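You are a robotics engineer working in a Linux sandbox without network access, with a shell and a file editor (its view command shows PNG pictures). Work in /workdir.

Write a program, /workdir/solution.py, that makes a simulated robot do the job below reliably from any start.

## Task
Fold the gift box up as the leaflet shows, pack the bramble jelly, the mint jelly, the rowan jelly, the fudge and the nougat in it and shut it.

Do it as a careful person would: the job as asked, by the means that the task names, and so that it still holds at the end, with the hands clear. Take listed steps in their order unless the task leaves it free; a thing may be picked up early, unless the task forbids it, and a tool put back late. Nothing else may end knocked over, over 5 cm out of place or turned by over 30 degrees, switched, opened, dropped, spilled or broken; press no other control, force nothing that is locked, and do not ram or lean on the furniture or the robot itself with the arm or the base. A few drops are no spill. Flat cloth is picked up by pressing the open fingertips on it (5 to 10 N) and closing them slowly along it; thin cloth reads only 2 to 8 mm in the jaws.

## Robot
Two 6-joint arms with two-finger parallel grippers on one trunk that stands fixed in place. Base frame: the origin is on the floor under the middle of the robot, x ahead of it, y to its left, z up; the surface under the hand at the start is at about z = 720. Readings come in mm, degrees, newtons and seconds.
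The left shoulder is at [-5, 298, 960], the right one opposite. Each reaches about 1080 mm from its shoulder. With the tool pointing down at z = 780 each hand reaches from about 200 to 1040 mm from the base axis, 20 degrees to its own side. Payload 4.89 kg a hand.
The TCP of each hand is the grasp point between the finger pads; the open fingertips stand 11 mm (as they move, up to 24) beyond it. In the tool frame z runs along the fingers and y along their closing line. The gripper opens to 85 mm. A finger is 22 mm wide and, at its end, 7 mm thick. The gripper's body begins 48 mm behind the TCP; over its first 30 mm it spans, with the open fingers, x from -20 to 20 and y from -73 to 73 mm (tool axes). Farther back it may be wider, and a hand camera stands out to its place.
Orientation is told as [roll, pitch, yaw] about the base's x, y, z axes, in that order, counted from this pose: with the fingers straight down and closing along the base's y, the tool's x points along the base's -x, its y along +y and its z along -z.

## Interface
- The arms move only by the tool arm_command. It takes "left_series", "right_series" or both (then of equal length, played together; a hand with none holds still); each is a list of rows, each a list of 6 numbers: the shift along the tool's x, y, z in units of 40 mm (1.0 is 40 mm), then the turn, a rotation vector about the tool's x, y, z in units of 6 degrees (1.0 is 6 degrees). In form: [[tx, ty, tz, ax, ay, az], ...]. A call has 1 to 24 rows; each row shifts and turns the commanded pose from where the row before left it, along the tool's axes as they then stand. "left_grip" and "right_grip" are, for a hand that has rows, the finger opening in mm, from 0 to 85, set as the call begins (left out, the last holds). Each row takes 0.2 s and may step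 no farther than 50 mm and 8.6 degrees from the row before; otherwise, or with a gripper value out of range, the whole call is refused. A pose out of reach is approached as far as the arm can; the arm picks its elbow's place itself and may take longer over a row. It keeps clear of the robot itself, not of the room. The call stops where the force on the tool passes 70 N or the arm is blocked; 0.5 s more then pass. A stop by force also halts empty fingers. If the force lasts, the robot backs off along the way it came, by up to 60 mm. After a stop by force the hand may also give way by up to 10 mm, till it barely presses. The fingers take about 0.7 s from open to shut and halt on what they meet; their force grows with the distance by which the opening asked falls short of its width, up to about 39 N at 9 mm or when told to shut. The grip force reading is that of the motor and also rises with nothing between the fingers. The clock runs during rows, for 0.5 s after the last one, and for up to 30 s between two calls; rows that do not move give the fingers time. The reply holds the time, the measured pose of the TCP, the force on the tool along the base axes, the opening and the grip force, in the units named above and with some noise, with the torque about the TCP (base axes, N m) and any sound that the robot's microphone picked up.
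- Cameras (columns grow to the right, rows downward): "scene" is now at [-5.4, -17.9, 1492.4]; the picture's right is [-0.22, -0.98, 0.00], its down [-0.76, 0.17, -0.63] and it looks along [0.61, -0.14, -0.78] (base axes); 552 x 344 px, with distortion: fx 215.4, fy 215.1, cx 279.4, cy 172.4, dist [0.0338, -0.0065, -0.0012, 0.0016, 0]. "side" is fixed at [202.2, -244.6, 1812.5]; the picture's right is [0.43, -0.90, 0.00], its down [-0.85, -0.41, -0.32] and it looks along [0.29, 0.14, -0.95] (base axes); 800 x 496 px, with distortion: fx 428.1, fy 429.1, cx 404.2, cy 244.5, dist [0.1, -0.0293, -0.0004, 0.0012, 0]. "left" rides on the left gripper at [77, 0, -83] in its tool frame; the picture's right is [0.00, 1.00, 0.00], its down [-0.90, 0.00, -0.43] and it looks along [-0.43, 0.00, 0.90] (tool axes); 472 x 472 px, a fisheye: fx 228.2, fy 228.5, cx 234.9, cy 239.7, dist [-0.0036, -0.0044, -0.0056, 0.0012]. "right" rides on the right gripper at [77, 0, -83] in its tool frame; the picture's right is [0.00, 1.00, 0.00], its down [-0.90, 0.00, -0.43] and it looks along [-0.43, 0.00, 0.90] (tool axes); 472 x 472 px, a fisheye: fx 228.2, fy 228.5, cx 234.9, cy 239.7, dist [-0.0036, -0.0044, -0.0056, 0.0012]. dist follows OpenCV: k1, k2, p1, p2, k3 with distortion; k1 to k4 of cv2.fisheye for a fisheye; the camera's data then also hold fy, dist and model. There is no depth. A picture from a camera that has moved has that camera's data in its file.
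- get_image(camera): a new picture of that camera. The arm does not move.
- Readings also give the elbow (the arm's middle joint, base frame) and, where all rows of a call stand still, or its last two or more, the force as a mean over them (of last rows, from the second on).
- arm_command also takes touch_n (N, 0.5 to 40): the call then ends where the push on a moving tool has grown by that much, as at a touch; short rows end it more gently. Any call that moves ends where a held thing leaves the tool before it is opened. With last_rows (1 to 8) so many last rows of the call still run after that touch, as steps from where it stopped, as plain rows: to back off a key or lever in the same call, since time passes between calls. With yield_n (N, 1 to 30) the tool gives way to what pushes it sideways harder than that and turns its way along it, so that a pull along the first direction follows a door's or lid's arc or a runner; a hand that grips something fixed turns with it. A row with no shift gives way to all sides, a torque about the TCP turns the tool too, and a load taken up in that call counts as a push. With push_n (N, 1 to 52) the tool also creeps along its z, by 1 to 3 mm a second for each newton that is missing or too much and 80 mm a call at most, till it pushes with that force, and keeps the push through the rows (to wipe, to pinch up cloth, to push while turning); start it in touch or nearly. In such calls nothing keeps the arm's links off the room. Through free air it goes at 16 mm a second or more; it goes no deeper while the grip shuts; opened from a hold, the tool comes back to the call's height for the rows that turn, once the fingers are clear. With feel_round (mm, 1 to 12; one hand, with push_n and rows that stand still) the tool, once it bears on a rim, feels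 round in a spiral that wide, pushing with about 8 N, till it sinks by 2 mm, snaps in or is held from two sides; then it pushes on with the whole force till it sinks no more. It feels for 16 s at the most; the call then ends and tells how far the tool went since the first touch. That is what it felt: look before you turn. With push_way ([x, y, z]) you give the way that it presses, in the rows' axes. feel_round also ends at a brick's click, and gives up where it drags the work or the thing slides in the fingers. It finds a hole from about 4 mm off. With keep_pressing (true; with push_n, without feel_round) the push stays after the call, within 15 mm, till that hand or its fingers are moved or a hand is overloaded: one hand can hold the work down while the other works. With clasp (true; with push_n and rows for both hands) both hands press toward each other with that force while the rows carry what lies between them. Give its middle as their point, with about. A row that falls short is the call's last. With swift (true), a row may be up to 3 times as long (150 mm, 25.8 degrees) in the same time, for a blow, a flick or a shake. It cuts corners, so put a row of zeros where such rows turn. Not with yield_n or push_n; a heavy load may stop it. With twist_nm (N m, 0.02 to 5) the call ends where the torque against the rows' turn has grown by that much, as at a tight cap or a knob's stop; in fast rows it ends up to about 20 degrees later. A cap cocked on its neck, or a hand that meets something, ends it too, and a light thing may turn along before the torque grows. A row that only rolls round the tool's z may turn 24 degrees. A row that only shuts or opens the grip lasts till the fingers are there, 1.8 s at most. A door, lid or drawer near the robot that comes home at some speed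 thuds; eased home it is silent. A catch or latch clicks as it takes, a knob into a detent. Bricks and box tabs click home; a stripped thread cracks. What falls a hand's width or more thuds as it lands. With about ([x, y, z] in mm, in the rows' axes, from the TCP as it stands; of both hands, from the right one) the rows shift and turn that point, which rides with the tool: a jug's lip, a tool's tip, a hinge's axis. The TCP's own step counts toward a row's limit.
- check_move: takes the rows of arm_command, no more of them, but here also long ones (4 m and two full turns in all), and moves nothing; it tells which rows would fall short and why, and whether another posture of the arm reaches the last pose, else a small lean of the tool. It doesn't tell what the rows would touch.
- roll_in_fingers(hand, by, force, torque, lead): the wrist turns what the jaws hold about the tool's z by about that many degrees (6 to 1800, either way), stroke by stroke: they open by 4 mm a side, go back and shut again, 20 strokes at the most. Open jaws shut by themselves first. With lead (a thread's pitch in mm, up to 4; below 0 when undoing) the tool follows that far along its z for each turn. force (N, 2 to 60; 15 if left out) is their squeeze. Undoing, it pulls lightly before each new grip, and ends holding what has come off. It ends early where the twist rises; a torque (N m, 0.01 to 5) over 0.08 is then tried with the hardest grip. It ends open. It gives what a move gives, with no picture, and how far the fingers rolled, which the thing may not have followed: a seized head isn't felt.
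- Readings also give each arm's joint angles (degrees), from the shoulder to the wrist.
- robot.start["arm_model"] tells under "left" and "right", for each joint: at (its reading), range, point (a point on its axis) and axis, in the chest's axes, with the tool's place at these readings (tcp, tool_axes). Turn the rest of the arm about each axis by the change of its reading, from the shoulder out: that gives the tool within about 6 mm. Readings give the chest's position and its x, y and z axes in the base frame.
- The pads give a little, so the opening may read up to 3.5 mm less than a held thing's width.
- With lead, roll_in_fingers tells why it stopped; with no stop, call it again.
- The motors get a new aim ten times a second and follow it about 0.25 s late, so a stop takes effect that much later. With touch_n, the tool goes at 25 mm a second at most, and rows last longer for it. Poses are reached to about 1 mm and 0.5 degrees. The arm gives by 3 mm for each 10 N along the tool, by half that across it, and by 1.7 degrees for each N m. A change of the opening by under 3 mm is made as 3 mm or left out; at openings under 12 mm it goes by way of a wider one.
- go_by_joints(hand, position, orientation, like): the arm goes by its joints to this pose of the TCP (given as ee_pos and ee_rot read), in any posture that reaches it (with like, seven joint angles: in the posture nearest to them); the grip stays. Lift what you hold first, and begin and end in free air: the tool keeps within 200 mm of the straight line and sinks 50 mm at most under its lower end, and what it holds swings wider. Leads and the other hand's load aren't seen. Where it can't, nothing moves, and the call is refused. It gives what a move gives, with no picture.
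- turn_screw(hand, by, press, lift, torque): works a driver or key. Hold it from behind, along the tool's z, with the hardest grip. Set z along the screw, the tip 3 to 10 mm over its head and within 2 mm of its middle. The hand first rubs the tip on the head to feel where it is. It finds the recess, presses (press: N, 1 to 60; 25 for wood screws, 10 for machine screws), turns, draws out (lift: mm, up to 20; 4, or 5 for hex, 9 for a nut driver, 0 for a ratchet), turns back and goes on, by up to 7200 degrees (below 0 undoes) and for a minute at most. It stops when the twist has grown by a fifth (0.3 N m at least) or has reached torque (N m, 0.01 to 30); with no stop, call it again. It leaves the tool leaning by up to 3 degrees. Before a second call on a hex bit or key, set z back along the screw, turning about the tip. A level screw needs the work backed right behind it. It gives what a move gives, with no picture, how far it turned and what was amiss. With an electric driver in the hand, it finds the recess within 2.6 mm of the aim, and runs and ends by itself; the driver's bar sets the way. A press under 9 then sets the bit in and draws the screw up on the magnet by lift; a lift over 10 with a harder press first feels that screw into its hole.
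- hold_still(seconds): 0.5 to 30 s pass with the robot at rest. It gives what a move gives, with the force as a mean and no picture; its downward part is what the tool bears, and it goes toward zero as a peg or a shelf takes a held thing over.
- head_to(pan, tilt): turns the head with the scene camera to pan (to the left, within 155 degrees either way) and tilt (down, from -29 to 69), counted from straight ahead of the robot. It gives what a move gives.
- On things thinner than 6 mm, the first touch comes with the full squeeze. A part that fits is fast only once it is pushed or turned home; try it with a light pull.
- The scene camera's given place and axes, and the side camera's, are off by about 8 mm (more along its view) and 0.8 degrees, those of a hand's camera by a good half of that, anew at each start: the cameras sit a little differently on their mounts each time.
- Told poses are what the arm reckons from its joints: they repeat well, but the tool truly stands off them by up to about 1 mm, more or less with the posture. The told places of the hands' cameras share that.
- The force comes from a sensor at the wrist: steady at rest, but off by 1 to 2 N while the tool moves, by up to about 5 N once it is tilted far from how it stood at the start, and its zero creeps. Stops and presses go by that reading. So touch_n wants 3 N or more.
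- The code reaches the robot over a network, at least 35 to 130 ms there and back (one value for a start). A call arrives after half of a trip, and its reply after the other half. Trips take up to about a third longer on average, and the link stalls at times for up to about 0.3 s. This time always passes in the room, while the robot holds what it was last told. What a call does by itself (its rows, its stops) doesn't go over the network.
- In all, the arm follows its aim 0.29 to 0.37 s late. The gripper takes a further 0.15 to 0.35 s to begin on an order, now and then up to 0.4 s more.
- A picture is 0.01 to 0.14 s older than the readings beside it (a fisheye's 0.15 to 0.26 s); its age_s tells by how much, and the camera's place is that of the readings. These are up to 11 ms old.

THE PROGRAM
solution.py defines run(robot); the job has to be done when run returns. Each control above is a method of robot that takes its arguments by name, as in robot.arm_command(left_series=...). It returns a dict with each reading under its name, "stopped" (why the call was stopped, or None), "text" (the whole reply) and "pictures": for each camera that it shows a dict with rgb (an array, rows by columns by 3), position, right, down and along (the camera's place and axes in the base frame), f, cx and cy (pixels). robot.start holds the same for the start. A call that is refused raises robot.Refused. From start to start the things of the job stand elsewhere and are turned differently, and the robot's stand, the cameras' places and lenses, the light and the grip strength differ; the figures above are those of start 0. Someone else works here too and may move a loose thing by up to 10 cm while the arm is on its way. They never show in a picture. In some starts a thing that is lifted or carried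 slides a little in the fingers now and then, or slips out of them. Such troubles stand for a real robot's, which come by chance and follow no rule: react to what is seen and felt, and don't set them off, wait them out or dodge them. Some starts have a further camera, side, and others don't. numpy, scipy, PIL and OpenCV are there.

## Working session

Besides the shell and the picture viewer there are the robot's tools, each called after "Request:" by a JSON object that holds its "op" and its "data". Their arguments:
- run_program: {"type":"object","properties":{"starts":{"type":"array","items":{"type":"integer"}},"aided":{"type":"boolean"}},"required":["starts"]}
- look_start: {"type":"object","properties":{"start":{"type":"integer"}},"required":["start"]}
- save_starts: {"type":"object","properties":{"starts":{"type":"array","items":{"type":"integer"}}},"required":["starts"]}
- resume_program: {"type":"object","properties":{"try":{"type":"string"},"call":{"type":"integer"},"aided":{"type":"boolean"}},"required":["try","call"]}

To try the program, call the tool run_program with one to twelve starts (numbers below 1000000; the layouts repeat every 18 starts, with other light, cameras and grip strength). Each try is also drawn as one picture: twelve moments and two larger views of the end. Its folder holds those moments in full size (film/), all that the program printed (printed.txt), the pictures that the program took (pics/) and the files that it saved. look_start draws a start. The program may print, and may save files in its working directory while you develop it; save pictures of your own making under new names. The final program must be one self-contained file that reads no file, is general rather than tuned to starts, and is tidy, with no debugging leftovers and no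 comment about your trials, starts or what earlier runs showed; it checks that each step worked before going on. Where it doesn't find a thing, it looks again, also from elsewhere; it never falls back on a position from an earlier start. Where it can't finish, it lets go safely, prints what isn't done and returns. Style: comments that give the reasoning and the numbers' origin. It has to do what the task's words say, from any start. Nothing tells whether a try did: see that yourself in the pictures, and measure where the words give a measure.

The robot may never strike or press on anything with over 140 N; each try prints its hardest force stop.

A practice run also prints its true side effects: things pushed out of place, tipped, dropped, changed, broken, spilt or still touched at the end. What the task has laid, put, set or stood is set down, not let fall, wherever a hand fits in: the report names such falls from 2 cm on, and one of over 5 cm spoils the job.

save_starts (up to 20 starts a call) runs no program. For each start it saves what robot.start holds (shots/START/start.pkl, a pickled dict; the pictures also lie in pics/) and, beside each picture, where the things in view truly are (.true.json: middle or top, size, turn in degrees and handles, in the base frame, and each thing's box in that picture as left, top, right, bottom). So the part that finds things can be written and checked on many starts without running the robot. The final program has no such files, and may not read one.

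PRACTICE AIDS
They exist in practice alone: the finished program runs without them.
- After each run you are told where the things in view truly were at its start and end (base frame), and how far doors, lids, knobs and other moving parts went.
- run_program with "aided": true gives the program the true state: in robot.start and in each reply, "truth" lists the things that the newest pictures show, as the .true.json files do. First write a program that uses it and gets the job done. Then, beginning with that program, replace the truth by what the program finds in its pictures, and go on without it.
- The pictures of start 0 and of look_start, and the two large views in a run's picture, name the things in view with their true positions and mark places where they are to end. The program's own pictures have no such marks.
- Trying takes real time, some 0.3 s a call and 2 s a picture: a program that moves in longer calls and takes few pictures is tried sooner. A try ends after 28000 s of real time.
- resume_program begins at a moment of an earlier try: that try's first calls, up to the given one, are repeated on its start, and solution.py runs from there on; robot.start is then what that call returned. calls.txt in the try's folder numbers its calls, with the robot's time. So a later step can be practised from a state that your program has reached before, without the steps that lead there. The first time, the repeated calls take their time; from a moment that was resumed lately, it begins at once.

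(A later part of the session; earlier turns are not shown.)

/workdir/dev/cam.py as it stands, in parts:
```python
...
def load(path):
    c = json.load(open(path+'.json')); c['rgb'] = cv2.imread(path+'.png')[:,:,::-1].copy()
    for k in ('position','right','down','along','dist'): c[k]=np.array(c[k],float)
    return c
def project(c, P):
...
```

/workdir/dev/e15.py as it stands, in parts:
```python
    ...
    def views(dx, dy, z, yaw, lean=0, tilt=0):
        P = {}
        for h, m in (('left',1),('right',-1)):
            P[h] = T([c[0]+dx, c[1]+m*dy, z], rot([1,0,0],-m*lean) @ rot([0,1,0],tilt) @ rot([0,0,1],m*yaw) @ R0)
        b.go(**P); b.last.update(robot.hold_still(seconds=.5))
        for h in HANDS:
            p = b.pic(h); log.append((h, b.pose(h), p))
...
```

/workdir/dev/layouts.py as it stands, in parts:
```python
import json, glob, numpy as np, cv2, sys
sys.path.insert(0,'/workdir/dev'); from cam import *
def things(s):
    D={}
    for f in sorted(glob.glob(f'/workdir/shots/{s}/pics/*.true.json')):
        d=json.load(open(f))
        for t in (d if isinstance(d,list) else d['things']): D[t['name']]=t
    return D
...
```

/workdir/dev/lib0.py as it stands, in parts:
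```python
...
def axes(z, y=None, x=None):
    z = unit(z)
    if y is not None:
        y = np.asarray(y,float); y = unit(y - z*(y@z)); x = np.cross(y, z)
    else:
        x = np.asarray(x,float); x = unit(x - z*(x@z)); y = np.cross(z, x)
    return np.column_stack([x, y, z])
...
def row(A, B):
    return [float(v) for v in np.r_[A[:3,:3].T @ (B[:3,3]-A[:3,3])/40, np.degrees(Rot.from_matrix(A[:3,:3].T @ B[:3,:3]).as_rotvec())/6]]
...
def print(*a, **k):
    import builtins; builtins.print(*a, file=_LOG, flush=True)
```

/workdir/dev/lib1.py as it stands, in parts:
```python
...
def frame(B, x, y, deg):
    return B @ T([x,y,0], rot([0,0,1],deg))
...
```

View /workdir/pics/a.png

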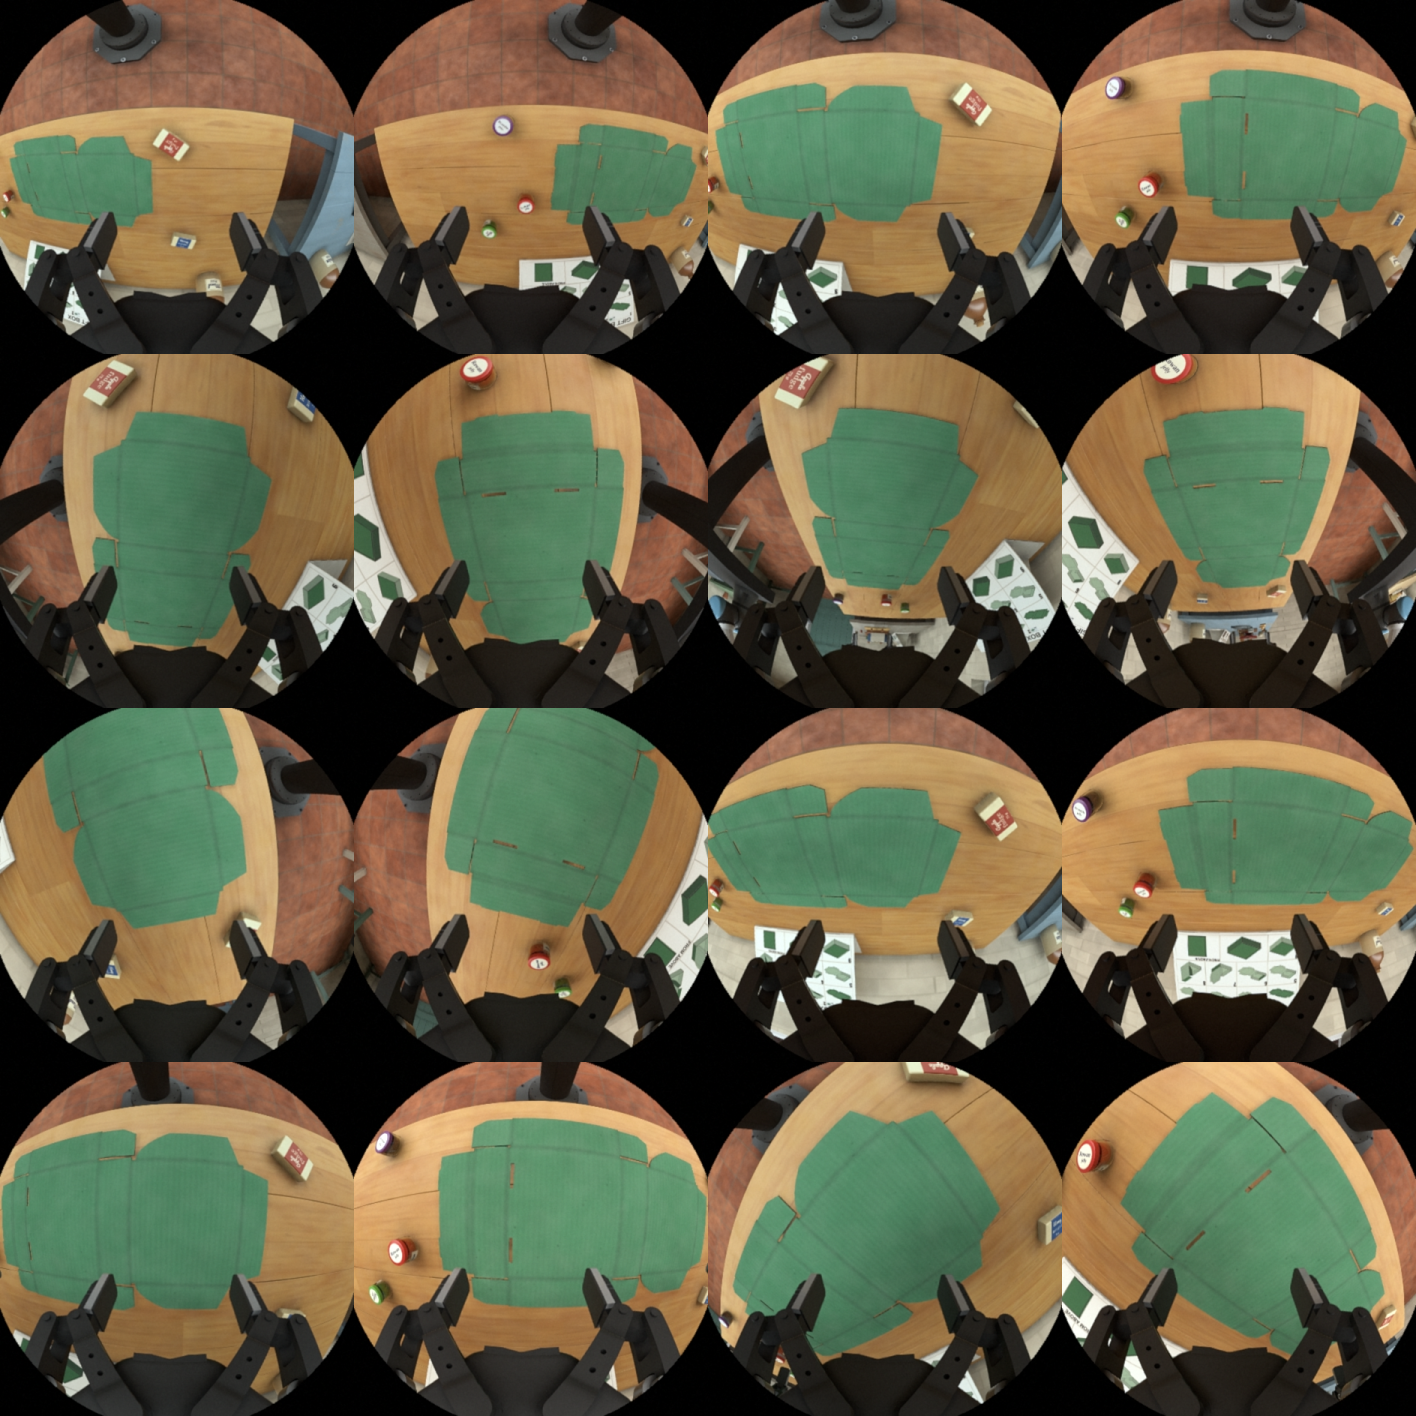

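```bash
cd /workdir; mkdir -p src; cat > src/a_head.py <<'E'
"""Fold the mailer-type gift box, pack three jars and two cartons in it, and shut it.

Lengths are in mm, angles in degrees, forces in N. A pose is a 4 x 4 matrix in the base frame.
The box's own frame lies on the table under the middle of its base, with y toward the lid.
"""
import math
import re

import cv2
import numpy as np
from scipy import ndimage
from scipy.spatial.transform import Rotation

HANDS = ('left', 'right')
X, Y, Z = np.eye(3)
DOWN = np.diag([-1., 1., -1.])   # the tool's axes at roll, pitch and yaw zero


class Trouble(Exception):
    """A step can't be finished; the text says which."""


# ---------------------------------------------------------------- geometry

def unit(v):
    v = np.asarray(v, float)
    return v / np.linalg.norm(v)


def heading(deg):
    """The plane unit vector at that angle."""
    return np.array([math.cos(math.radians(deg)), math.sin(math.radians(deg))])


def wrap(deg, period=360):
    return (deg + period / 2) % period - period / 2


def turn(axis, deg):
    return cv2.Rodrigues(unit(axis) * math.radians(deg))[0]


def pose(point=(0, 0, 0), axes=np.eye(3)):
    result = np.eye(4)
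    result[:3, :3], result[:3, 3] = axes, point
    return result


def shifted(start, by):
    return pose(start[:3, 3] + by, start[:3, :3])


def carry(frame, points):
    """Points given in a frame, told in that frame's parent."""
    return np.asarray(points, float) @ frame[:3, :3].T + frame[:3, 3]


def step_between(a, b):
    """Shift and rotation vector (degrees) from pose a to pose b, along a's axes."""
    back = a[:3, :3].T
    return back @ (b[:3, 3] - a[:3, 3]), Rotation.from_matrix(back @ b[:3, :3]).as_rotvec(degrees=True)


def blend(a, b, share):
    shift, spin = step_between(a, b)
    return a @ pose(shift * share, Rotation.from_rotvec(spin * share, degrees=True).as_matrix())

E
cat > dev/v1.py <<'E'
import pickle, sys
exec(open('/workdir/src/a_head.py').read())
sys.path.insert(0,'/workdir/dev'); from cam import project
log,B=pickle.load(open('/workdir/runs/032_start13/views.pkl','rb'))
def rect(p, x0,x1,y0,y1,s):
    Xg,Yg=np.meshgrid(np.arange(x0,x1,s),np.arange(y0,y1,s),indexing='ij')
    uv=project(p,carry(B,np.stack([Xg,Yg,np.full_like(Xg,3)],-1))).astype(np.float32)
    im=cv2.remap(p['rgb'][:,:,::-1].copy(),uv[...,0],uv[...,1],cv2.INTER_CUBIC)
    for v in range(-200,360,20):
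        if x0<v<x1: cv2.line(im,(0,int((v-x0)/s)),(8,int((v-x0)/s)),(255,255,255)); cv2.putText(im,str(v),(10,int((v-x0)/s)+4),0,.35,(255,255,255))
        if y0<v<y1: cv2.line(im,(int((v-y0)/s),0),(int((v-y0)/s),8),(255,255,255)); cv2.putText(im,str(v),(int((v-y0)/s)-10,20),0,.35,(255,255,255))
    return im
cv2.imwrite('/workdir/pics/a.png',np.hstack([rect(log[13][2],-170,170,-215,60,.4),rect(log[12][2],-170,170,60,360,.4)]))
E
python3 dev/v1.py
```

```text
(no output)
```

View /workdir/pics/a.png

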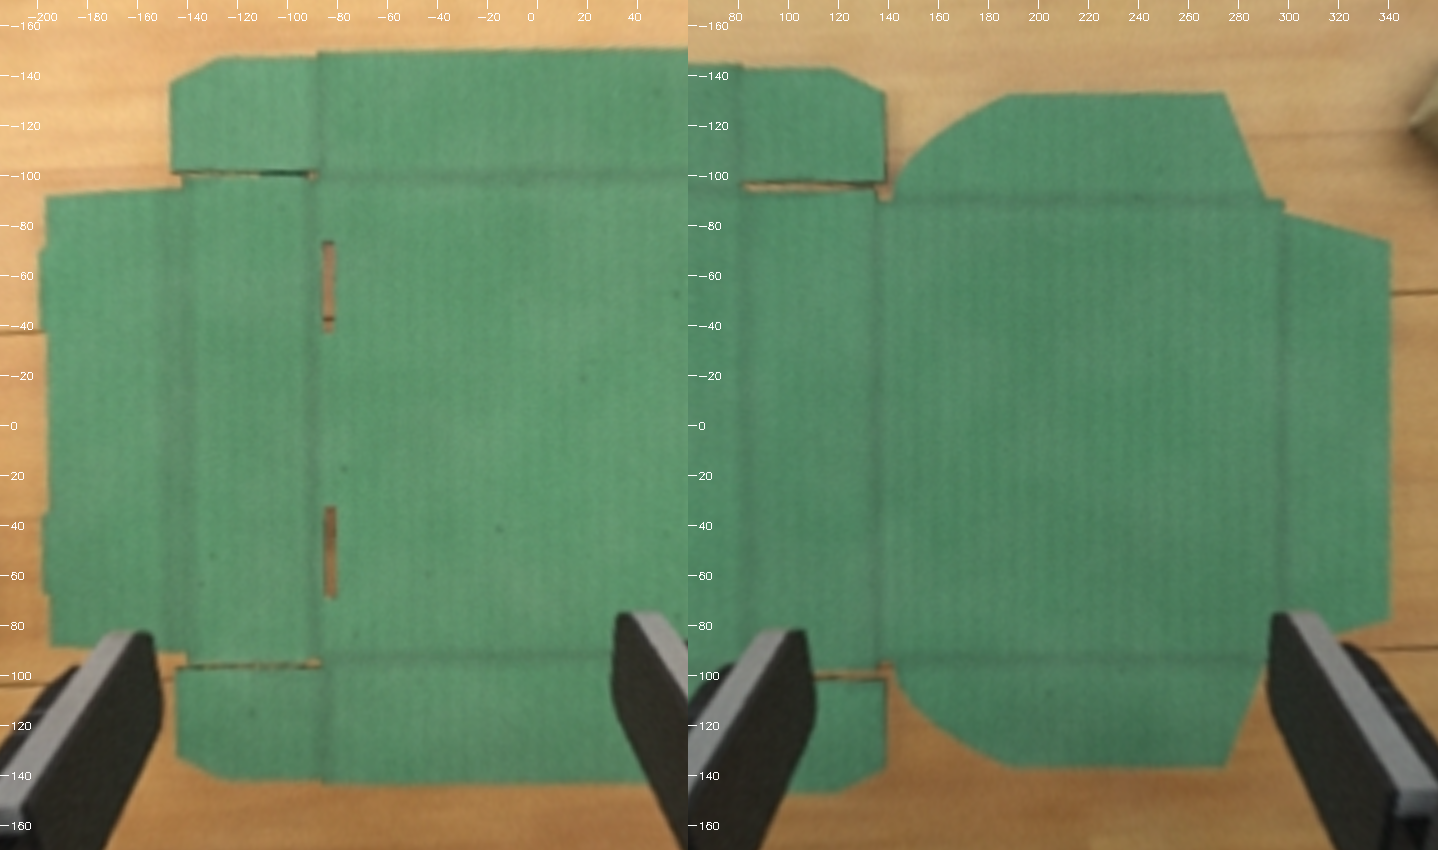

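```bash
cd /workdir; cat > src/b_model.py <<'E'

# ---------------------------------------------------------------- the blank

# The blank's cut, measured on hand-camera pictures rectified onto the table.
CARD = 3.0                                   # thickness; the creases turn about its mid-plane
SIDE_X, SIDE_HEIGHT, EAR_Y = 96.6, 50.9, 83.3
FRONT_Y, WALL_HEIGHT, TOP_WIDTH, INNER_HEIGHT = -86.5, 50.9, 7.0, 50.0
BACK_Y, LID_Y, FLAP_Y, FLAP_HEIGHT = 86.7, 137.6, 300.8, 42.0
WING_X, WING_HEIGHT = 91.6, 42.0
TOP_Y = FRONT_Y - WALL_HEIGHT
INNER_Y = TOP_Y - TOP_WIDTH


class Panel:
    """A flat piece of the blank. Its outline starts and ends on the crease that carries it."""

    def __init__(self, parent, crease, outward, outline, creased=()):
        self.parent = parent
        self.crease = np.array([*crease, CARD / 2])
        self.outward = np.array([*outward, 0.])
        self.outline = np.array(outline, float)
        self.cut = [i not in creased and i != len(outline) - 1 for i in range(len(outline))]


def cut_blank():
    def across(*half):
        return list(half) + [(-x, y) for x, y in reversed(half)]

    panels = {
        'base': Panel(None, (0, 0), (0, 1), across((SIDE_X, FRONT_Y), (SIDE_X, BACK_Y)), (0, 1, 2)),
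        'front wall': Panel('base', (0, FRONT_Y), (0, -1), across((96.6, FRONT_Y), (96.6, TOP_Y)), (1,)),
        'wall top': Panel('front wall', (0, TOP_Y), (0, -1), across((92.5, TOP_Y), (92.5, INNER_Y)), (1,)),
        'inner wall': Panel('wall top', (0, INNER_Y), (0, -1), across(
            (92.5, INNER_Y), (90, -191.5), (69, -191.5), (68, -194), (37, -194), (36, -191.5))),
        'back wall': Panel('base', (0, BACK_Y), (0, 1), across((96.6, BACK_Y), (96.6, LID_Y)), (1,)),
        'lid': Panel('back wall', (0, LID_Y), (0, 1), across((WING_X, LID_Y), (WING_X, FLAP_Y)), (0, 1, 2)),
        'flap': Panel('lid', (0, FLAP_Y), (0, 1), across((86, FLAP_Y), (75, 343)))}
    for name, sx in (('left', -1), ('right', 1)):
        rim = SIDE_X + SIDE_HEIGHT
        panels[f'{name} side'] = Panel('base', (sx * SIDE_X, 0), (sx, 0), [
            (sx * x, y) for x, y in ((SIDE_X, -EAR_Y), (rim, -EAR_Y), (rim, EAR_Y), (SIDE_X, EAR_Y))], (0, 2))
        for end, sy in (('front', -1), ('back', 1)):
            panels[f'{name} {end} ear'] = Panel(f'{name} side', (0, sy * EAR_Y), (0, sy), [
                (sx * x, sy * y) for x, y in ((100, EAR_Y), (100, 141), (135, 141), (146, 121), (146, EAR_Y))])
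        panels[f'{name} wing'] = Panel('lid', (sx * WING_X, 0), (sx, 0), [
            (sx * x, y) for x, y in ((WING_X, 143), (104, 149), (117, 161), (127, 175), (134.5, 190),
                                     (134.5, 277), (WING_X, 293))])
    return panels


def edge_samples(panels, spacing=6):
    """Points along all outlines: their panel, place, outward normal, and whether the edge is a cut."""
    rows = []
    for index, panel in enumerate(panels.values()):
        ends = np.roll(panel.outline, -1, axis=0)
        sense = np.sign(np.sum(panel.outline[:, 0] * ends[:, 1] - panel.outline[:, 1] * ends[:, 0]))
        for a, b, cut in zip(panel.outline, ends, panel.cut):
            count = int(np.linalg.norm(b - a) / spacing) - 1
            along = unit(b - a)
            for i in range(count):
                rows.append((index, *(a + (b - a) * (i + 1) / (count + 1)), along[1] * sense, -along[0] * sense, cut))
    rows = np.array(rows)
    return rows[:, 0].astype(int), rows[:, 1:3], rows[:, 3:5], rows[:, 5] > 0


PANELS = cut_blank()
CREASES = [name for name in PANELS if name != 'base']
EDGE_PANEL, EDGE_POINT, EDGE_NORMAL, EDGE_CUT = edge_samples(PANELS)


def in_polygon(points, polygon):
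    x, y = points[:, :1], points[:, 1:]
    a, b = polygon, np.roll(polygon, -1, axis=0)
    spans = (a[:, 1] > y) != (b[:, 1] > y)
    crossing = a[:, 0] + (y - a[:, 1]) * (b[:, 0] - a[:, 0]) / (b[:, 1] - a[:, 1] + 1e-9)
    return np.sum(spans & (x < crossing), axis=1) % 2 == 1


class Box(dict):
    """Where the box stands (x, y, z, yaw) and how far each crease is folded from flat."""

    def __init__(self, *values, **more):
        super().__init__(dict.fromkeys(CREASES, 0.))
        self.update(*values, **more)

    def but(self, changes):
        return Box({**self, **changes})

    def frame(self):
        return pose((self['x'], self['y'], self['z']), turn(Z, self['yaw']))

    def frames(self):
        """For each panel, the pose that takes it from the flat blank to its present place."""
        frames = {'base': self.frame()}
        for name in CREASES:
            panel = PANELS[name]
            fold = turn((panel.outward[1], -panel.outward[0], 0), self[name])
            frames[name] = frames[panel.parent] @ pose(panel.crease - fold @ panel.crease, fold)
        return np.array(list(frames.values()))

    def first_hit(self, eye, points, skip):
        """At which share of the way from eye to each point the card is first met, own panel aside."""
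        nearest = np.full(len(points), np.inf)
        for index, (frame, panel) in enumerate(zip(self.frames(), PANELS.values())):
            back = np.linalg.inv(frame)
            start = carry(back, eye)
            rays = carry(back, points) - start
            share = (CARD / 2 - start[2]) / (rays[:, 2] + 1e-9)
            hit = (share > 0) & (skip != index) & in_polygon(start[:2] + rays[:, :2] * share[:, None], panel.outline)
            nearest = np.where(hit, np.minimum(nearest, share), nearest)
        return nearest

E
cat > src/c_vision.py <<'E'

# ---------------------------------------------------------------- pictures

class View:
    """A hand camera's picture. The mount error (shift in mm, turn in degrees) is shared by all its views."""

    def __init__(self, hand, picture, mounts):
        self.hand, self.mounts, self.lens = hand, mounts, picture
        self.told = pose(picture['position'], Rotation.from_matrix(
            np.column_stack([picture[key] for key in ('right', 'down', 'along')])).as_matrix())
        self.rgb = picture['rgb'].astype(np.float32)
        # Green minus red is high on the card's faces and negative on wood, floor and cut edges.
        self.green = cv2.GaussianBlur(self.rgb[..., 1] - self.rgb[..., 0], (0, 0), 0.6)
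        self.light = self.rgb[..., :2].mean(axis=2)

    def frame(self):
        error = self.mounts[self.hand]
        return self.told @ pose(error[:3], cv2.Rodrigues(np.radians(error[3:]))[0])

    def eye(self):
        return self.frame()[:3, 3]

    def pixels(self, points):
        frame, lens = self.frame(), self.lens
        local = (points - frame[:3, 3]) @ frame[:3, :3]
        radius = np.maximum(np.hypot(local[..., 0], local[..., 1]), 1e-9)
        angle = np.arctan2(radius, local[..., 2])
        scale = angle * np.polyval([*lens['dist'][::-1], 1], np.minimum(angle, 1.5) ** 2) / radius
        return np.stack([lens['cx'] + lens['f'] * scale * local[..., 0],
                         lens['cy'] + lens['fy'] * scale * local[..., 1]], axis=-1)

    def shows(self, pixels):
        """Inside the picture and inside the lens's circle, which ends 1.08 rad off the axis."""
        off = np.hypot(pixels[..., 0] - self.lens['cx'], pixels[..., 1] - self.lens['cy'])
        size = np.array(self.green.shape[::-1])
        return (off < 1.05 * self.lens['f']) & np.all((pixels > 3) & (pixels < size - 4), axis=-1)

    @staticmethod
    def read(image, pixels):
        pixels = pixels.astype(np.float32)
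        return cv2.remap(image, pixels[..., 0], pixels[..., 1], cv2.INTER_LINEAR)


def on_panels(frames, panels, points):
    return np.einsum('nij,nj->ni', frames[panels, :3, :3], points) + frames[panels, :3, 3]


def visible_edges(view, box):
    """The model's edge points that should show as a step from green to not green in this view."""
    frames, eye = box.frames(), view.eye()
    local_eye = np.einsum('pji,pj->pi', frames[:, :3, :3], eye - frames[:, :3, 3])[EDGE_PANEL]
    points = np.column_stack([EDGE_POINT, np.where(local_eye[:, 2] > CARD / 2, CARD, 0)])
    normals = np.column_stack([EDGE_NORMAL, np.zeros(len(points))])
    tangents = np.column_stack([-EDGE_NORMAL[:, 1], EDGE_NORMAL[:, 0], np.zeros(len(points))])
    world = on_panels(frames, EDGE_PANEL, points)
    pixels = view.pixels(world)
    along = view.pixels(on_panels(frames, EDGE_PANEL, points + tangents)) - pixels
    out = view.pixels(on_panels(frames, EDGE_PANEL, points + normals)) - pixels
    across = along[:, ::-1] * (1, -1) / (np.linalg.norm(along, axis=1, keepdims=True) + 1e-9)
    across *= np.sign(np.sum(across * out, axis=1, keepdims=True))
    sight = local_eye - points
    distance = np.linalg.norm(sight, axis=1)
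    facing = np.sum(sight * normals, axis=1) / distance
    # A brown cut face shows against the green if it is a pixel wide; other edges need the table behind them.
    cut_shows = EDGE_CUT & (facing * CARD * view.lens['f'] / distance > 1) & (np.abs(sight[:, 2]) > 0.1 * distance)
    beside = on_panels(frames, EDGE_PANEL, points + 5 * normals)
    outline = np.isinf(box.first_hit(eye, beside, EDGE_PANEL)) & (np.abs(sight[:, 2]) > 0.25 * distance)
    unhidden = (1 - box.first_hit(eye, world, EDGE_PANEL)) * distance < 2
    keep = (cut_shows | outline) & unhidden & view.shows(pixels)
    return np.flatnonzero(keep), points[keep], pixels[keep], across[keep]


def match_edges(view, box, reach):
    """For each visible edge point, the step in the picture within reach pixels of it."""
    index, points, pixels, across = visible_edges(view, box)
    if not len(index):
        return index, points, pixels, across, np.zeros(0, bool), np.zeros(0, bool)
    offsets = np.arange(-reach - 3, reach + 3.1, 0.5)
    lines = pixels[:, None] + across[:, None] * offsets[:, None]
    green, light = view.read(view.green, lines), view.read(view.light, lines)
    fall = green[:, 4:-8] - green[:, 8:-4]
    # The black fingers also end the green; they stay dark beyond the step.
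    real = (green[:, 2:-10] > 0.12 * light[:, 2:-10]) & (light[:, 12:] > 0.62 * light[:, :-12])
    nearness = 1 - 0.3 * (offsets[6:-6] / reach) ** 2
    best = np.clip(np.argmax(fall * real * nearness, axis=1), 1, fall.shape[1] - 2)
    rows = np.arange(len(index))
    before, peak, after = (fall[rows, best + k] for k in (-1, 0, 1))
    found = real[rows, best] & (peak > 0.1 * light[rows, best]) & (peak >= before) & (peak >= after)
    offset = offsets[6 + best] + 0.25 * (after - before) / np.maximum(2 * peak - before - after, 1e-6)
    covered = np.minimum(light[:, len(offsets) // 2 - 5], light[:, len(offsets) // 2 + 5]) < 0.5 * np.median(light)
    return index, points, pixels + across * offset[:, None], across, found, covered & ~found


def fit_box(views, box, spreads, reaches=(10, 5, 3, 2), mount_spread=None):
    """Move the model onto the pictures' edges by robust Gauss-Newton steps.

    spreads names the values to fit and how far each may be off. With mount_spread the cameras'
    mounts are fitted as well. Returns the box, and for each panel the number of its edge points
    that lie on a step in the pictures and the number that should.
    """
    prior, box, mounts = box, Box(box), views[0].mounts
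    unknowns = [(box, key, prior[key], spread) for key, spread in spreads.items()]
    if mount_spread is not None:
        unknowns += [(mounts[hand], i, 0, mount_spread[i]) for hand in mounts for i in range(6)]
    stiffness = np.array([1 / spread for *_, spread in unknowns])
    for reach in reaches:
        matches = [match_edges(view, box, reach) for view in views]

        def misses():
            frames = box.frames()
            return np.concatenate([
                np.sum((view.pixels(on_panels(frames, EDGE_PANEL[index], points)) - seen) * across, axis=1)
                for view, (index, points, seen, across, _, _) in zip(views, matches)])

        index, found, covered = (np.concatenate([match[k] for match in matches]) for k in (0, 4, 5))
        # Creases are rounded, so they tell less than cuts; neighbouring points share their errors.
        trust = found * np.where(EDGE_CUT[index], 0.7, 0.3)
        for _ in range(3):
            miss, slopes = misses(), []
            for store, key, _, _ in unknowns:
                store[key] += 0.05
                slopes.append((misses() - miss) / 0.05)
                store[key] -= 0.05
            weight = trust / np.sqrt(1 + (miss / (0.25 * reach)) ** 2)
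            drift = np.array([store[key] - centre for store, key, centre, _ in unknowns])
            change = np.linalg.lstsq(np.vstack([np.array(slopes).T * weight[:, None], np.diag(stiffness)]),
                                     -np.concatenate([miss * weight, drift * stiffness]), rcond=None)[0]
            for (store, key, _, _), amount in zip(unknowns, change):
                store[key] += amount
    good = found & (np.abs(misses()) < 1.5)
    return box, {name: (int(np.sum(good[EDGE_PANEL[index] == i])), int(np.sum(~covered[EDGE_PANEL[index] == i])))
                 for i, name in enumerate(PANELS)}

E
cat > dev/vlib.py <<'E'
import pickle, sys, glob, json, time
for f in ('a_head','b_model','c_vision'): exec(open(f'/workdir/src/{f}.py').read())
np.set_printoptions(precision=2, suppress=True, linewidth=200)
def draw(view, box, reach=3, k=2):
    im = cv2.resize(view.rgb[:,:,::-1].astype(np.uint8), None, fx=k, fy=k, interpolation=cv2.INTER_CUBIC)
    idx, pts, seen, ac, found, cov = match_edges(view, box, reach); px = visible_edges(view, box)[2]
    for p, s, f, c in zip(px, seen, found, cov):
        cv2.circle(im, tuple(((p+.5)*k-.5).round().astype(int)), 1, (255,255,0) if f and np.linalg.norm(p-s)<1.5 else (255,0,255) if c else (0,0,255), -1)
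    return im
def sheet(ims, n=3):
    ims = ims + [np.zeros_like(ims[0])]*(-len(ims)%n)
    cv2.imwrite('/workdir/pics/a.png', np.vstack([np.hstack(ims[i:i+n]) for i in range(0,len(ims),n)]))
E
cat > dev/v2.py <<'E'
exec(open('/workdir/dev/vlib.py').read())
res = {}
for s in (13,9,16):
    log,B=pickle.load(open(f'/workdir/runs/032_start{s}/views.pkl','rb'))
    mounts={h:np.zeros(6) for h in HANDS}; views=[View(h,p,mounts) for h,P,p in log]
    box=Box(x=B[0,3],y=B[1,3],z=720,yaw=math.degrees(math.atan2(B[1,0],B[0,0]))); t=time.time()
    fit,sup=fit_box(views,box,dict(x=20,y=20,z=10,yaw=5),(12,8,4,3,2,2),[5,5,5,.6,.6,.6])
    print(s,'%.1fs'%(time.time()-t),[round(fit[k]-box[k],2) for k in ('x','y','z','yaw')],mounts,np.sum(list(sup.values()),0))
    for v in views:
        f2,_=fit_box([v],fit,dict(x=20,y=20,yaw=5),(3,2)); print('   ',v.hand,np.array([f2[k]-fit[k] for k in ('x','y','yaw')]),end='')
        idx,pts,seen,ac,found,cov=match_edges(v,f2,3); px=visible_edges(v,f2)[2]; fr=f2.frames()
        per=np.sum((v.pixels(on_panels(fr,EDGE_PANEL[idx],pts+np.c_[EDGE_NORMAL[idx],np.zeros(len(idx))]))-px)*ac,1)
        d=np.sum((seen-px)*ac,1)/per
        for i,x,f,p in zip(idx,d,found,per):
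            if f and p>.6: res.setdefault(i,[]).append(x)
    print()
names=list(PANELS); last=None
for i in sorted(res):
    key=(EDGE_PANEL[i],tuple(EDGE_NORMAL[i].round(2)))
    if key!=last: print('\n',names[EDGE_PANEL[i]],EDGE_POINT[i].round(),EDGE_NORMAL[i],end=' '); last=key
    print('%.1f'%np.median(res[i]),end=' ')
sheet([draw(v,fit,k=1) for v in views[:6]])
E
python3 dev/v2.py
```

```text
13 0.9s [np.float64(1.53), np.float64(-0.94), np.float64(-0.27), np.float64(0.06)] {'left': array([ 3.22, -3.09,  0.39, -0.42, -0.28, -0.04]), 'right': array([ 5.14,  2.19,  0.43, -0.45, -0.33,  0.27])} [2420 3164]
    left [-0.37  0.28  0.02]    right [-0.02 -1.46  0.08]    left [ 0.41 -0.3   0.04]    right [-0.01 -0.4   0.05]    left [-0.42  0.25 -0.08]    right [-0.07 -0.17  0.02]    left [-0.31  0.1  -0.09]    right [-0.38 -0.31 -0.07]    left [ 0.2   0.52 -0.01]    right [ 0.03 -1.08  0.03]    left [0.53 0.14 0.08]    right [ 0.1  -0.28  0.06]    left [0.06 0.13 0.03]    right [ 0.11 -0.08  0.01]    left [-0.04  0.35 -0.01]    right [-0.06  0.03  0.05]
9 0.8s [np.float64(0.13), np.float64(-0.67), np.float64(-0.75), np.float64(-0.37)] {'left': array([ 1.61,  1.65,  1.98, -0.2 ,  0.18,  0.05]), 'right': array([-2.78,  0.87,  9.33,  0.72,  0.38, -0.25])} [2277 2995]
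    left [-0.35  0.43 -0.05]    right [-0.03 -0.84  0.12]    left [0.17 0.35 0.03]    right [ 0.45 -0.4   0.08]    left [-0.37  0.83 -0.05]    right [-0.34 -0.24  0.01]    left [-0.67  1.09 -0.12]    right [-0.   -0.47 -0.06]    left [ 0.43  0.69 -0.15]    right [ 0.49 -1.07 -0.08]    left [0.21 0.22 0.01]    right [ 0.12 -0.41  0.08]    left [-0.14  0.37  0.01]    right [ 0.37 -0.08  0.08]    left [ 0.    0.76 -0.02]    right [-0.21 -0.04  0.08]
16 0.9s [np.float64(-1.29), np.float64(-0.29), np.float64(-0.71), np.float64(0.26)] {'left': array([-4.  , -0.84,  2.38, -0.45, -0.11,  0.26]), 'right': array([ 3.36, -1.36, -0.36,  0.08,  0.13, -0.29])} [2355 3175]
    left [-0.26  1.03  0.01]    right [-0.06 -1.08 -0.  ]    left [-0.01  1.08  0.05]    right [ 0.16 -0.44  0.02]    left [-0.45  1.55  0.06]    right [-0.38 -0.26  0.03]    left [-0.6   1.19  0.02]    right [-0.08 -0.13  0.02]    left [ 1.05  0.91 -0.08]    right [ 0.11 -0.43  0.07]    left [0.01 1.26 0.05]    right [ 0.03 -0.23 -0.03]    left [-0.34  1.04  0.05]    right [ 0.13 -0.03  0.  ]    left [ 0.05 -0.02 -0.05]    right [-0.11 -0.04  0.01]

 front wall [ 97. -93.] [1. 0.] 0.5 0.8 0.7 0.9 
 front wall [ -97. -131.] [-1.  0.] 0.5 0.4 0.0 0.6 0.6 -0.0 
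 inner wall [  92. -151.] [ 1.   -0.05] 0.6 0.6 0.5 0.6 0.3 0.2 
 inner wall [  83. -192.] [-0. -1.] 0.0 -0.0 0.5 0.5 0.4 0.4 0.1 -0.0 0.0 -0.0 -0.0 -0.1 -0.0 -0.0 -0.0 0.0 -0.0 0.3 0.4 0.4 0.4 -0.0 -0.0 
 inner wall [ -90. -185.] [-1.   -0.05] 1.0 1.0 1.1 1.2 1.0 1.2 
 back wall [97. 93.] [ 1. -0.] -0.6 -0.6 -0.3 -0.6 -0.6 -0.6 -0.7 
 back wall [ 91. 138.] [0. 1.] 1.1 
 back wall [-97. 131.] [-1. -0.] -0.7 -0.9 -0.7 -0.5 -0.6 -0.7 -0.3 
 lid [ 92. 144.] [ 1. -0.] 0.4 0.9 
 lid [ 85. 301.] [0. 1.] 0.9 0.9 
 lid [-92. 295.] [-1. -0.] 1.0 0.9 
 flap [ 84. 307.] [0.97 0.25] 0.9 0.7 0.5 0.5 0.3 0.3 
 flap [ 69. 343.] [0. 1.] -0.1 -0.1 -0.1 -0.2 -0.1 -0.2 -0.1 -0.1 -0.1 -0.1 -0.2 -0.1 -0.1 -0.1 -0.2 -0.1 -0.2 -0.1 -0.2 -0.2 -0.1 -0.1 -0.1 -0.2 
 flap [-77. 337.] [-0.97  0.25] 0.3 0.3 0.5 0.4 0.5 0.7 
 left side [-148.  -77.] [-1.  0.] -0.1 -0.0 -0.1 -0.1 -0.1 -0.1 -0.1 -0.1 -0.1 -0.1 -0.2 -0.2 -0.2 -0.1 -0.2 -0.3 -0.4 -0.2 -0.3 -0.3 -0.2 -0.2 -0.4 -0.5 -0.4 -0.4 
 left front ear [-100.  -90.] [1. 0.] -0.1 -0.6 -0.8 -0.7 -0.8 -0.5 
 left front ear [-107. -141.] [-0. -1.] 0.3 0.2 0.3 0.1 
 left front ear [-139. -134.] [-0.88 -0.48] 0.5 0.2 
 left front ear [-146. -115.] [-1.  0.] -0.3 -0.3 -0.3 -0.4 -0.5 
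 left back ear [-100.   90.] [ 1. -0.] 0.4 0.4 0.2 0.0 -0.1 -0.2 0.2 
 left back ear [-107.  141.] [0. 1.] 0.8 0.9 0.8 0.9 
 left back ear [-139.  134.] [-0.88  0.48] 0.2 -0.1 
 left back ear [-146.  115.] [-1. -0.] -0.7 -0.7 -0.7 -0.7 -0.8 
 left wing [-98. 146.] [-0.44 -0.9 ] 0.1 
 left wing [-110.  155.] [-0.68 -0.73] 1.0 
 left wing [-122.  168.] [-0.81 -0.58] -0.2 
 left wing [-131.  182.] [-0.89 -0.45] -0.6 
 left wing [-134.  196.] [-1.  0.] 0.0 0.0 0.0 0.0 0.0 0.1 -0.0 -0.0 -0.0 -0.1 -0.0 -0.0 -0.0 
 left wing [-128.  279.] [-0.35  0.94] 0.0 0.2 0.4 0.5 0.6 0.7 
 right side [148. -77.] [ 1. -0.] -0.2 -0.2 -0.3 -0.3 -0.4 -0.1 -0.1 -0.1 -0.2 -0.3 -0.1 -0.1 -0.1 -0.2 -0.3 -0.4 -0.2 -0.2 -0.3 -0.2 -0.4 -0.3 -0.4 -0.5 -0.5 -0.4 
 right front ear [100. -90.] [-1. -0.] -0.6 -0.6 -0.8 -0.6 -0.7 -0.7 -0.8 -0.5 
 right front ear [ 107. -141.] [ 0. -1.] 0.3 0.3 0.2 0.3 
 right front ear [ 139. -134.] [ 0.88 -0.48] 0.4 -0.0 
 right front ear [ 146. -115.] [ 1. -0.] -0.5 -0.5 -0.4 -0.6 -0.8 
 right back ear [100.  90.] [-1.  0.] 0.5 0.5 0.1 0.0 -0.0 0.1 -0.1 -0.0 
 right back ear [107. 141.] [-0.  1.] 0.8 0.9 0.9 0.9 
 right back ear [139. 134.] [0.88 0.48] 0.1 -0.2 
 right back ear [146. 115.] [1. 0.] -0.8 -0.7 -0.8 -0.8 -0.8 
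 right wing [ 98. 146.] [ 0.44 -0.9 ] 0.0 
 right wing [110. 155.] [ 0.68 -0.73] 0.7 
 right wing [122. 168.] [ 0.81 -0.58] -0.1 
 right wing [131. 182.] [ 0.89 -0.45] -0.6 
 right wing [134. 196.] [ 1. -0.] -0.0 0.1 0.1 0.0 0.0 -0.0 -0.0 -0.0 -0.0 -0.0 -0.0 -0.2 -0.0 
 right wing [128. 279.] [0.35 0.94] 0.1 0.3 0.5 0.6 0.7 0.7 
```

```bash
cd /workdir; python3 - <<'E'
s=open('src/b_model.py').read()
s=s.replace("(92.5, INNER_Y), (90, -191.5), (69, -191.5), (68, -194), (37, -194), (36, -191.5)","(93.3, INNER_Y), (90.8, -191.8), (69, -191.8), (68, -194.7), (37, -194.7), (36, -191.8)")
s=s.replace("across((92.5, TOP_Y), (92.5, INNER_Y))","across((93.3, TOP_Y), (93.3, INNER_Y))")
s=s.replace("across((96.6, FRONT_Y), (96.6, TOP_Y))","across((SIDE_X, FRONT_Y), (SIDE_X, TOP_Y))").replace("across((96.6, BACK_Y), (96.6, LID_Y))","across((SIDE_X, BACK_Y), (SIDE_X, LID_Y))")
s=s.replace("across((86, FLAP_Y), (75, 343))","across((86.8, FLAP_Y), (75.2, FLAP_Y + FLAP_HEIGHT))")
s=s.replace("SIDE_X, SIDE_HEIGHT, EAR_Y = 96.6, 50.9, 83.3","SIDE_X, SIDE_HEIGHT, EAR_Y = 96.6, 50.7, 83.3").replace("300.8, 42.0","300.8, 41.8").replace("WING_X, WING_HEIGHT = 91.6, 42.0","WING_X, WING_HEIGHT = 91.6, 42.9").replace("50.9, 7.0, 50.0","50.9, 7.0, 47.4")
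s=s.replace("((100, EAR_Y), (100, 141), (135, 141), (146, 121), (146, EAR_Y))","((100, EAR_Y), (100, 141.5), (135, 141.5), (145.4, 121), (145.4, EAR_Y))")
s=s.replace("""((WING_X, 143), (104, 149), (117, 161), (127, 175), (134.5, 190),
                                     (134.5, 277), (WING_X, 293))""","""((WING_X, 143), (104, 148), (117, 160.5), (126.5, 175), (134.5, 190.5),
                                     (134.5, 276.6), (WING_X, 293.6))""")
open('src/b_model.py','w').write(s)
E
cat > dev/v3.py <<'E'
exec(open('/workdir/dev/vlib.py').read())
sys.path.insert(0,'/workdir/dev'); from layouts import things; from cam import load
rows=[]
for s in range(18):
    D=things(s); row=[]
    for n in ('bramble jelly','mint jelly','rowan jelly','fudge','nougat'):
        h='right' if 'jelly' in n else 'left'
        v=View(h,load(f'/workdir/shots/{s}/pics/000_{h}'),{h:np.zeros(6)}); c=D[n]['centre']
        g=np.arange(-55,55,.75); Xg,Yg=np.meshgrid(c[0]-g,c[1]-g,indexing='ij')
        row.append(v.read(v.rgb,v.pixels(np.stack([Xg,Yg,np.full_like(Xg,D[n]['foot_top_z'][1])],-1)))[:,:,::-1])
    rows.append(np.hstack(row).astype(np.uint8))
sheet(rows,2)
E
python3 dev/v3.py
```

```text
(no output)
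```

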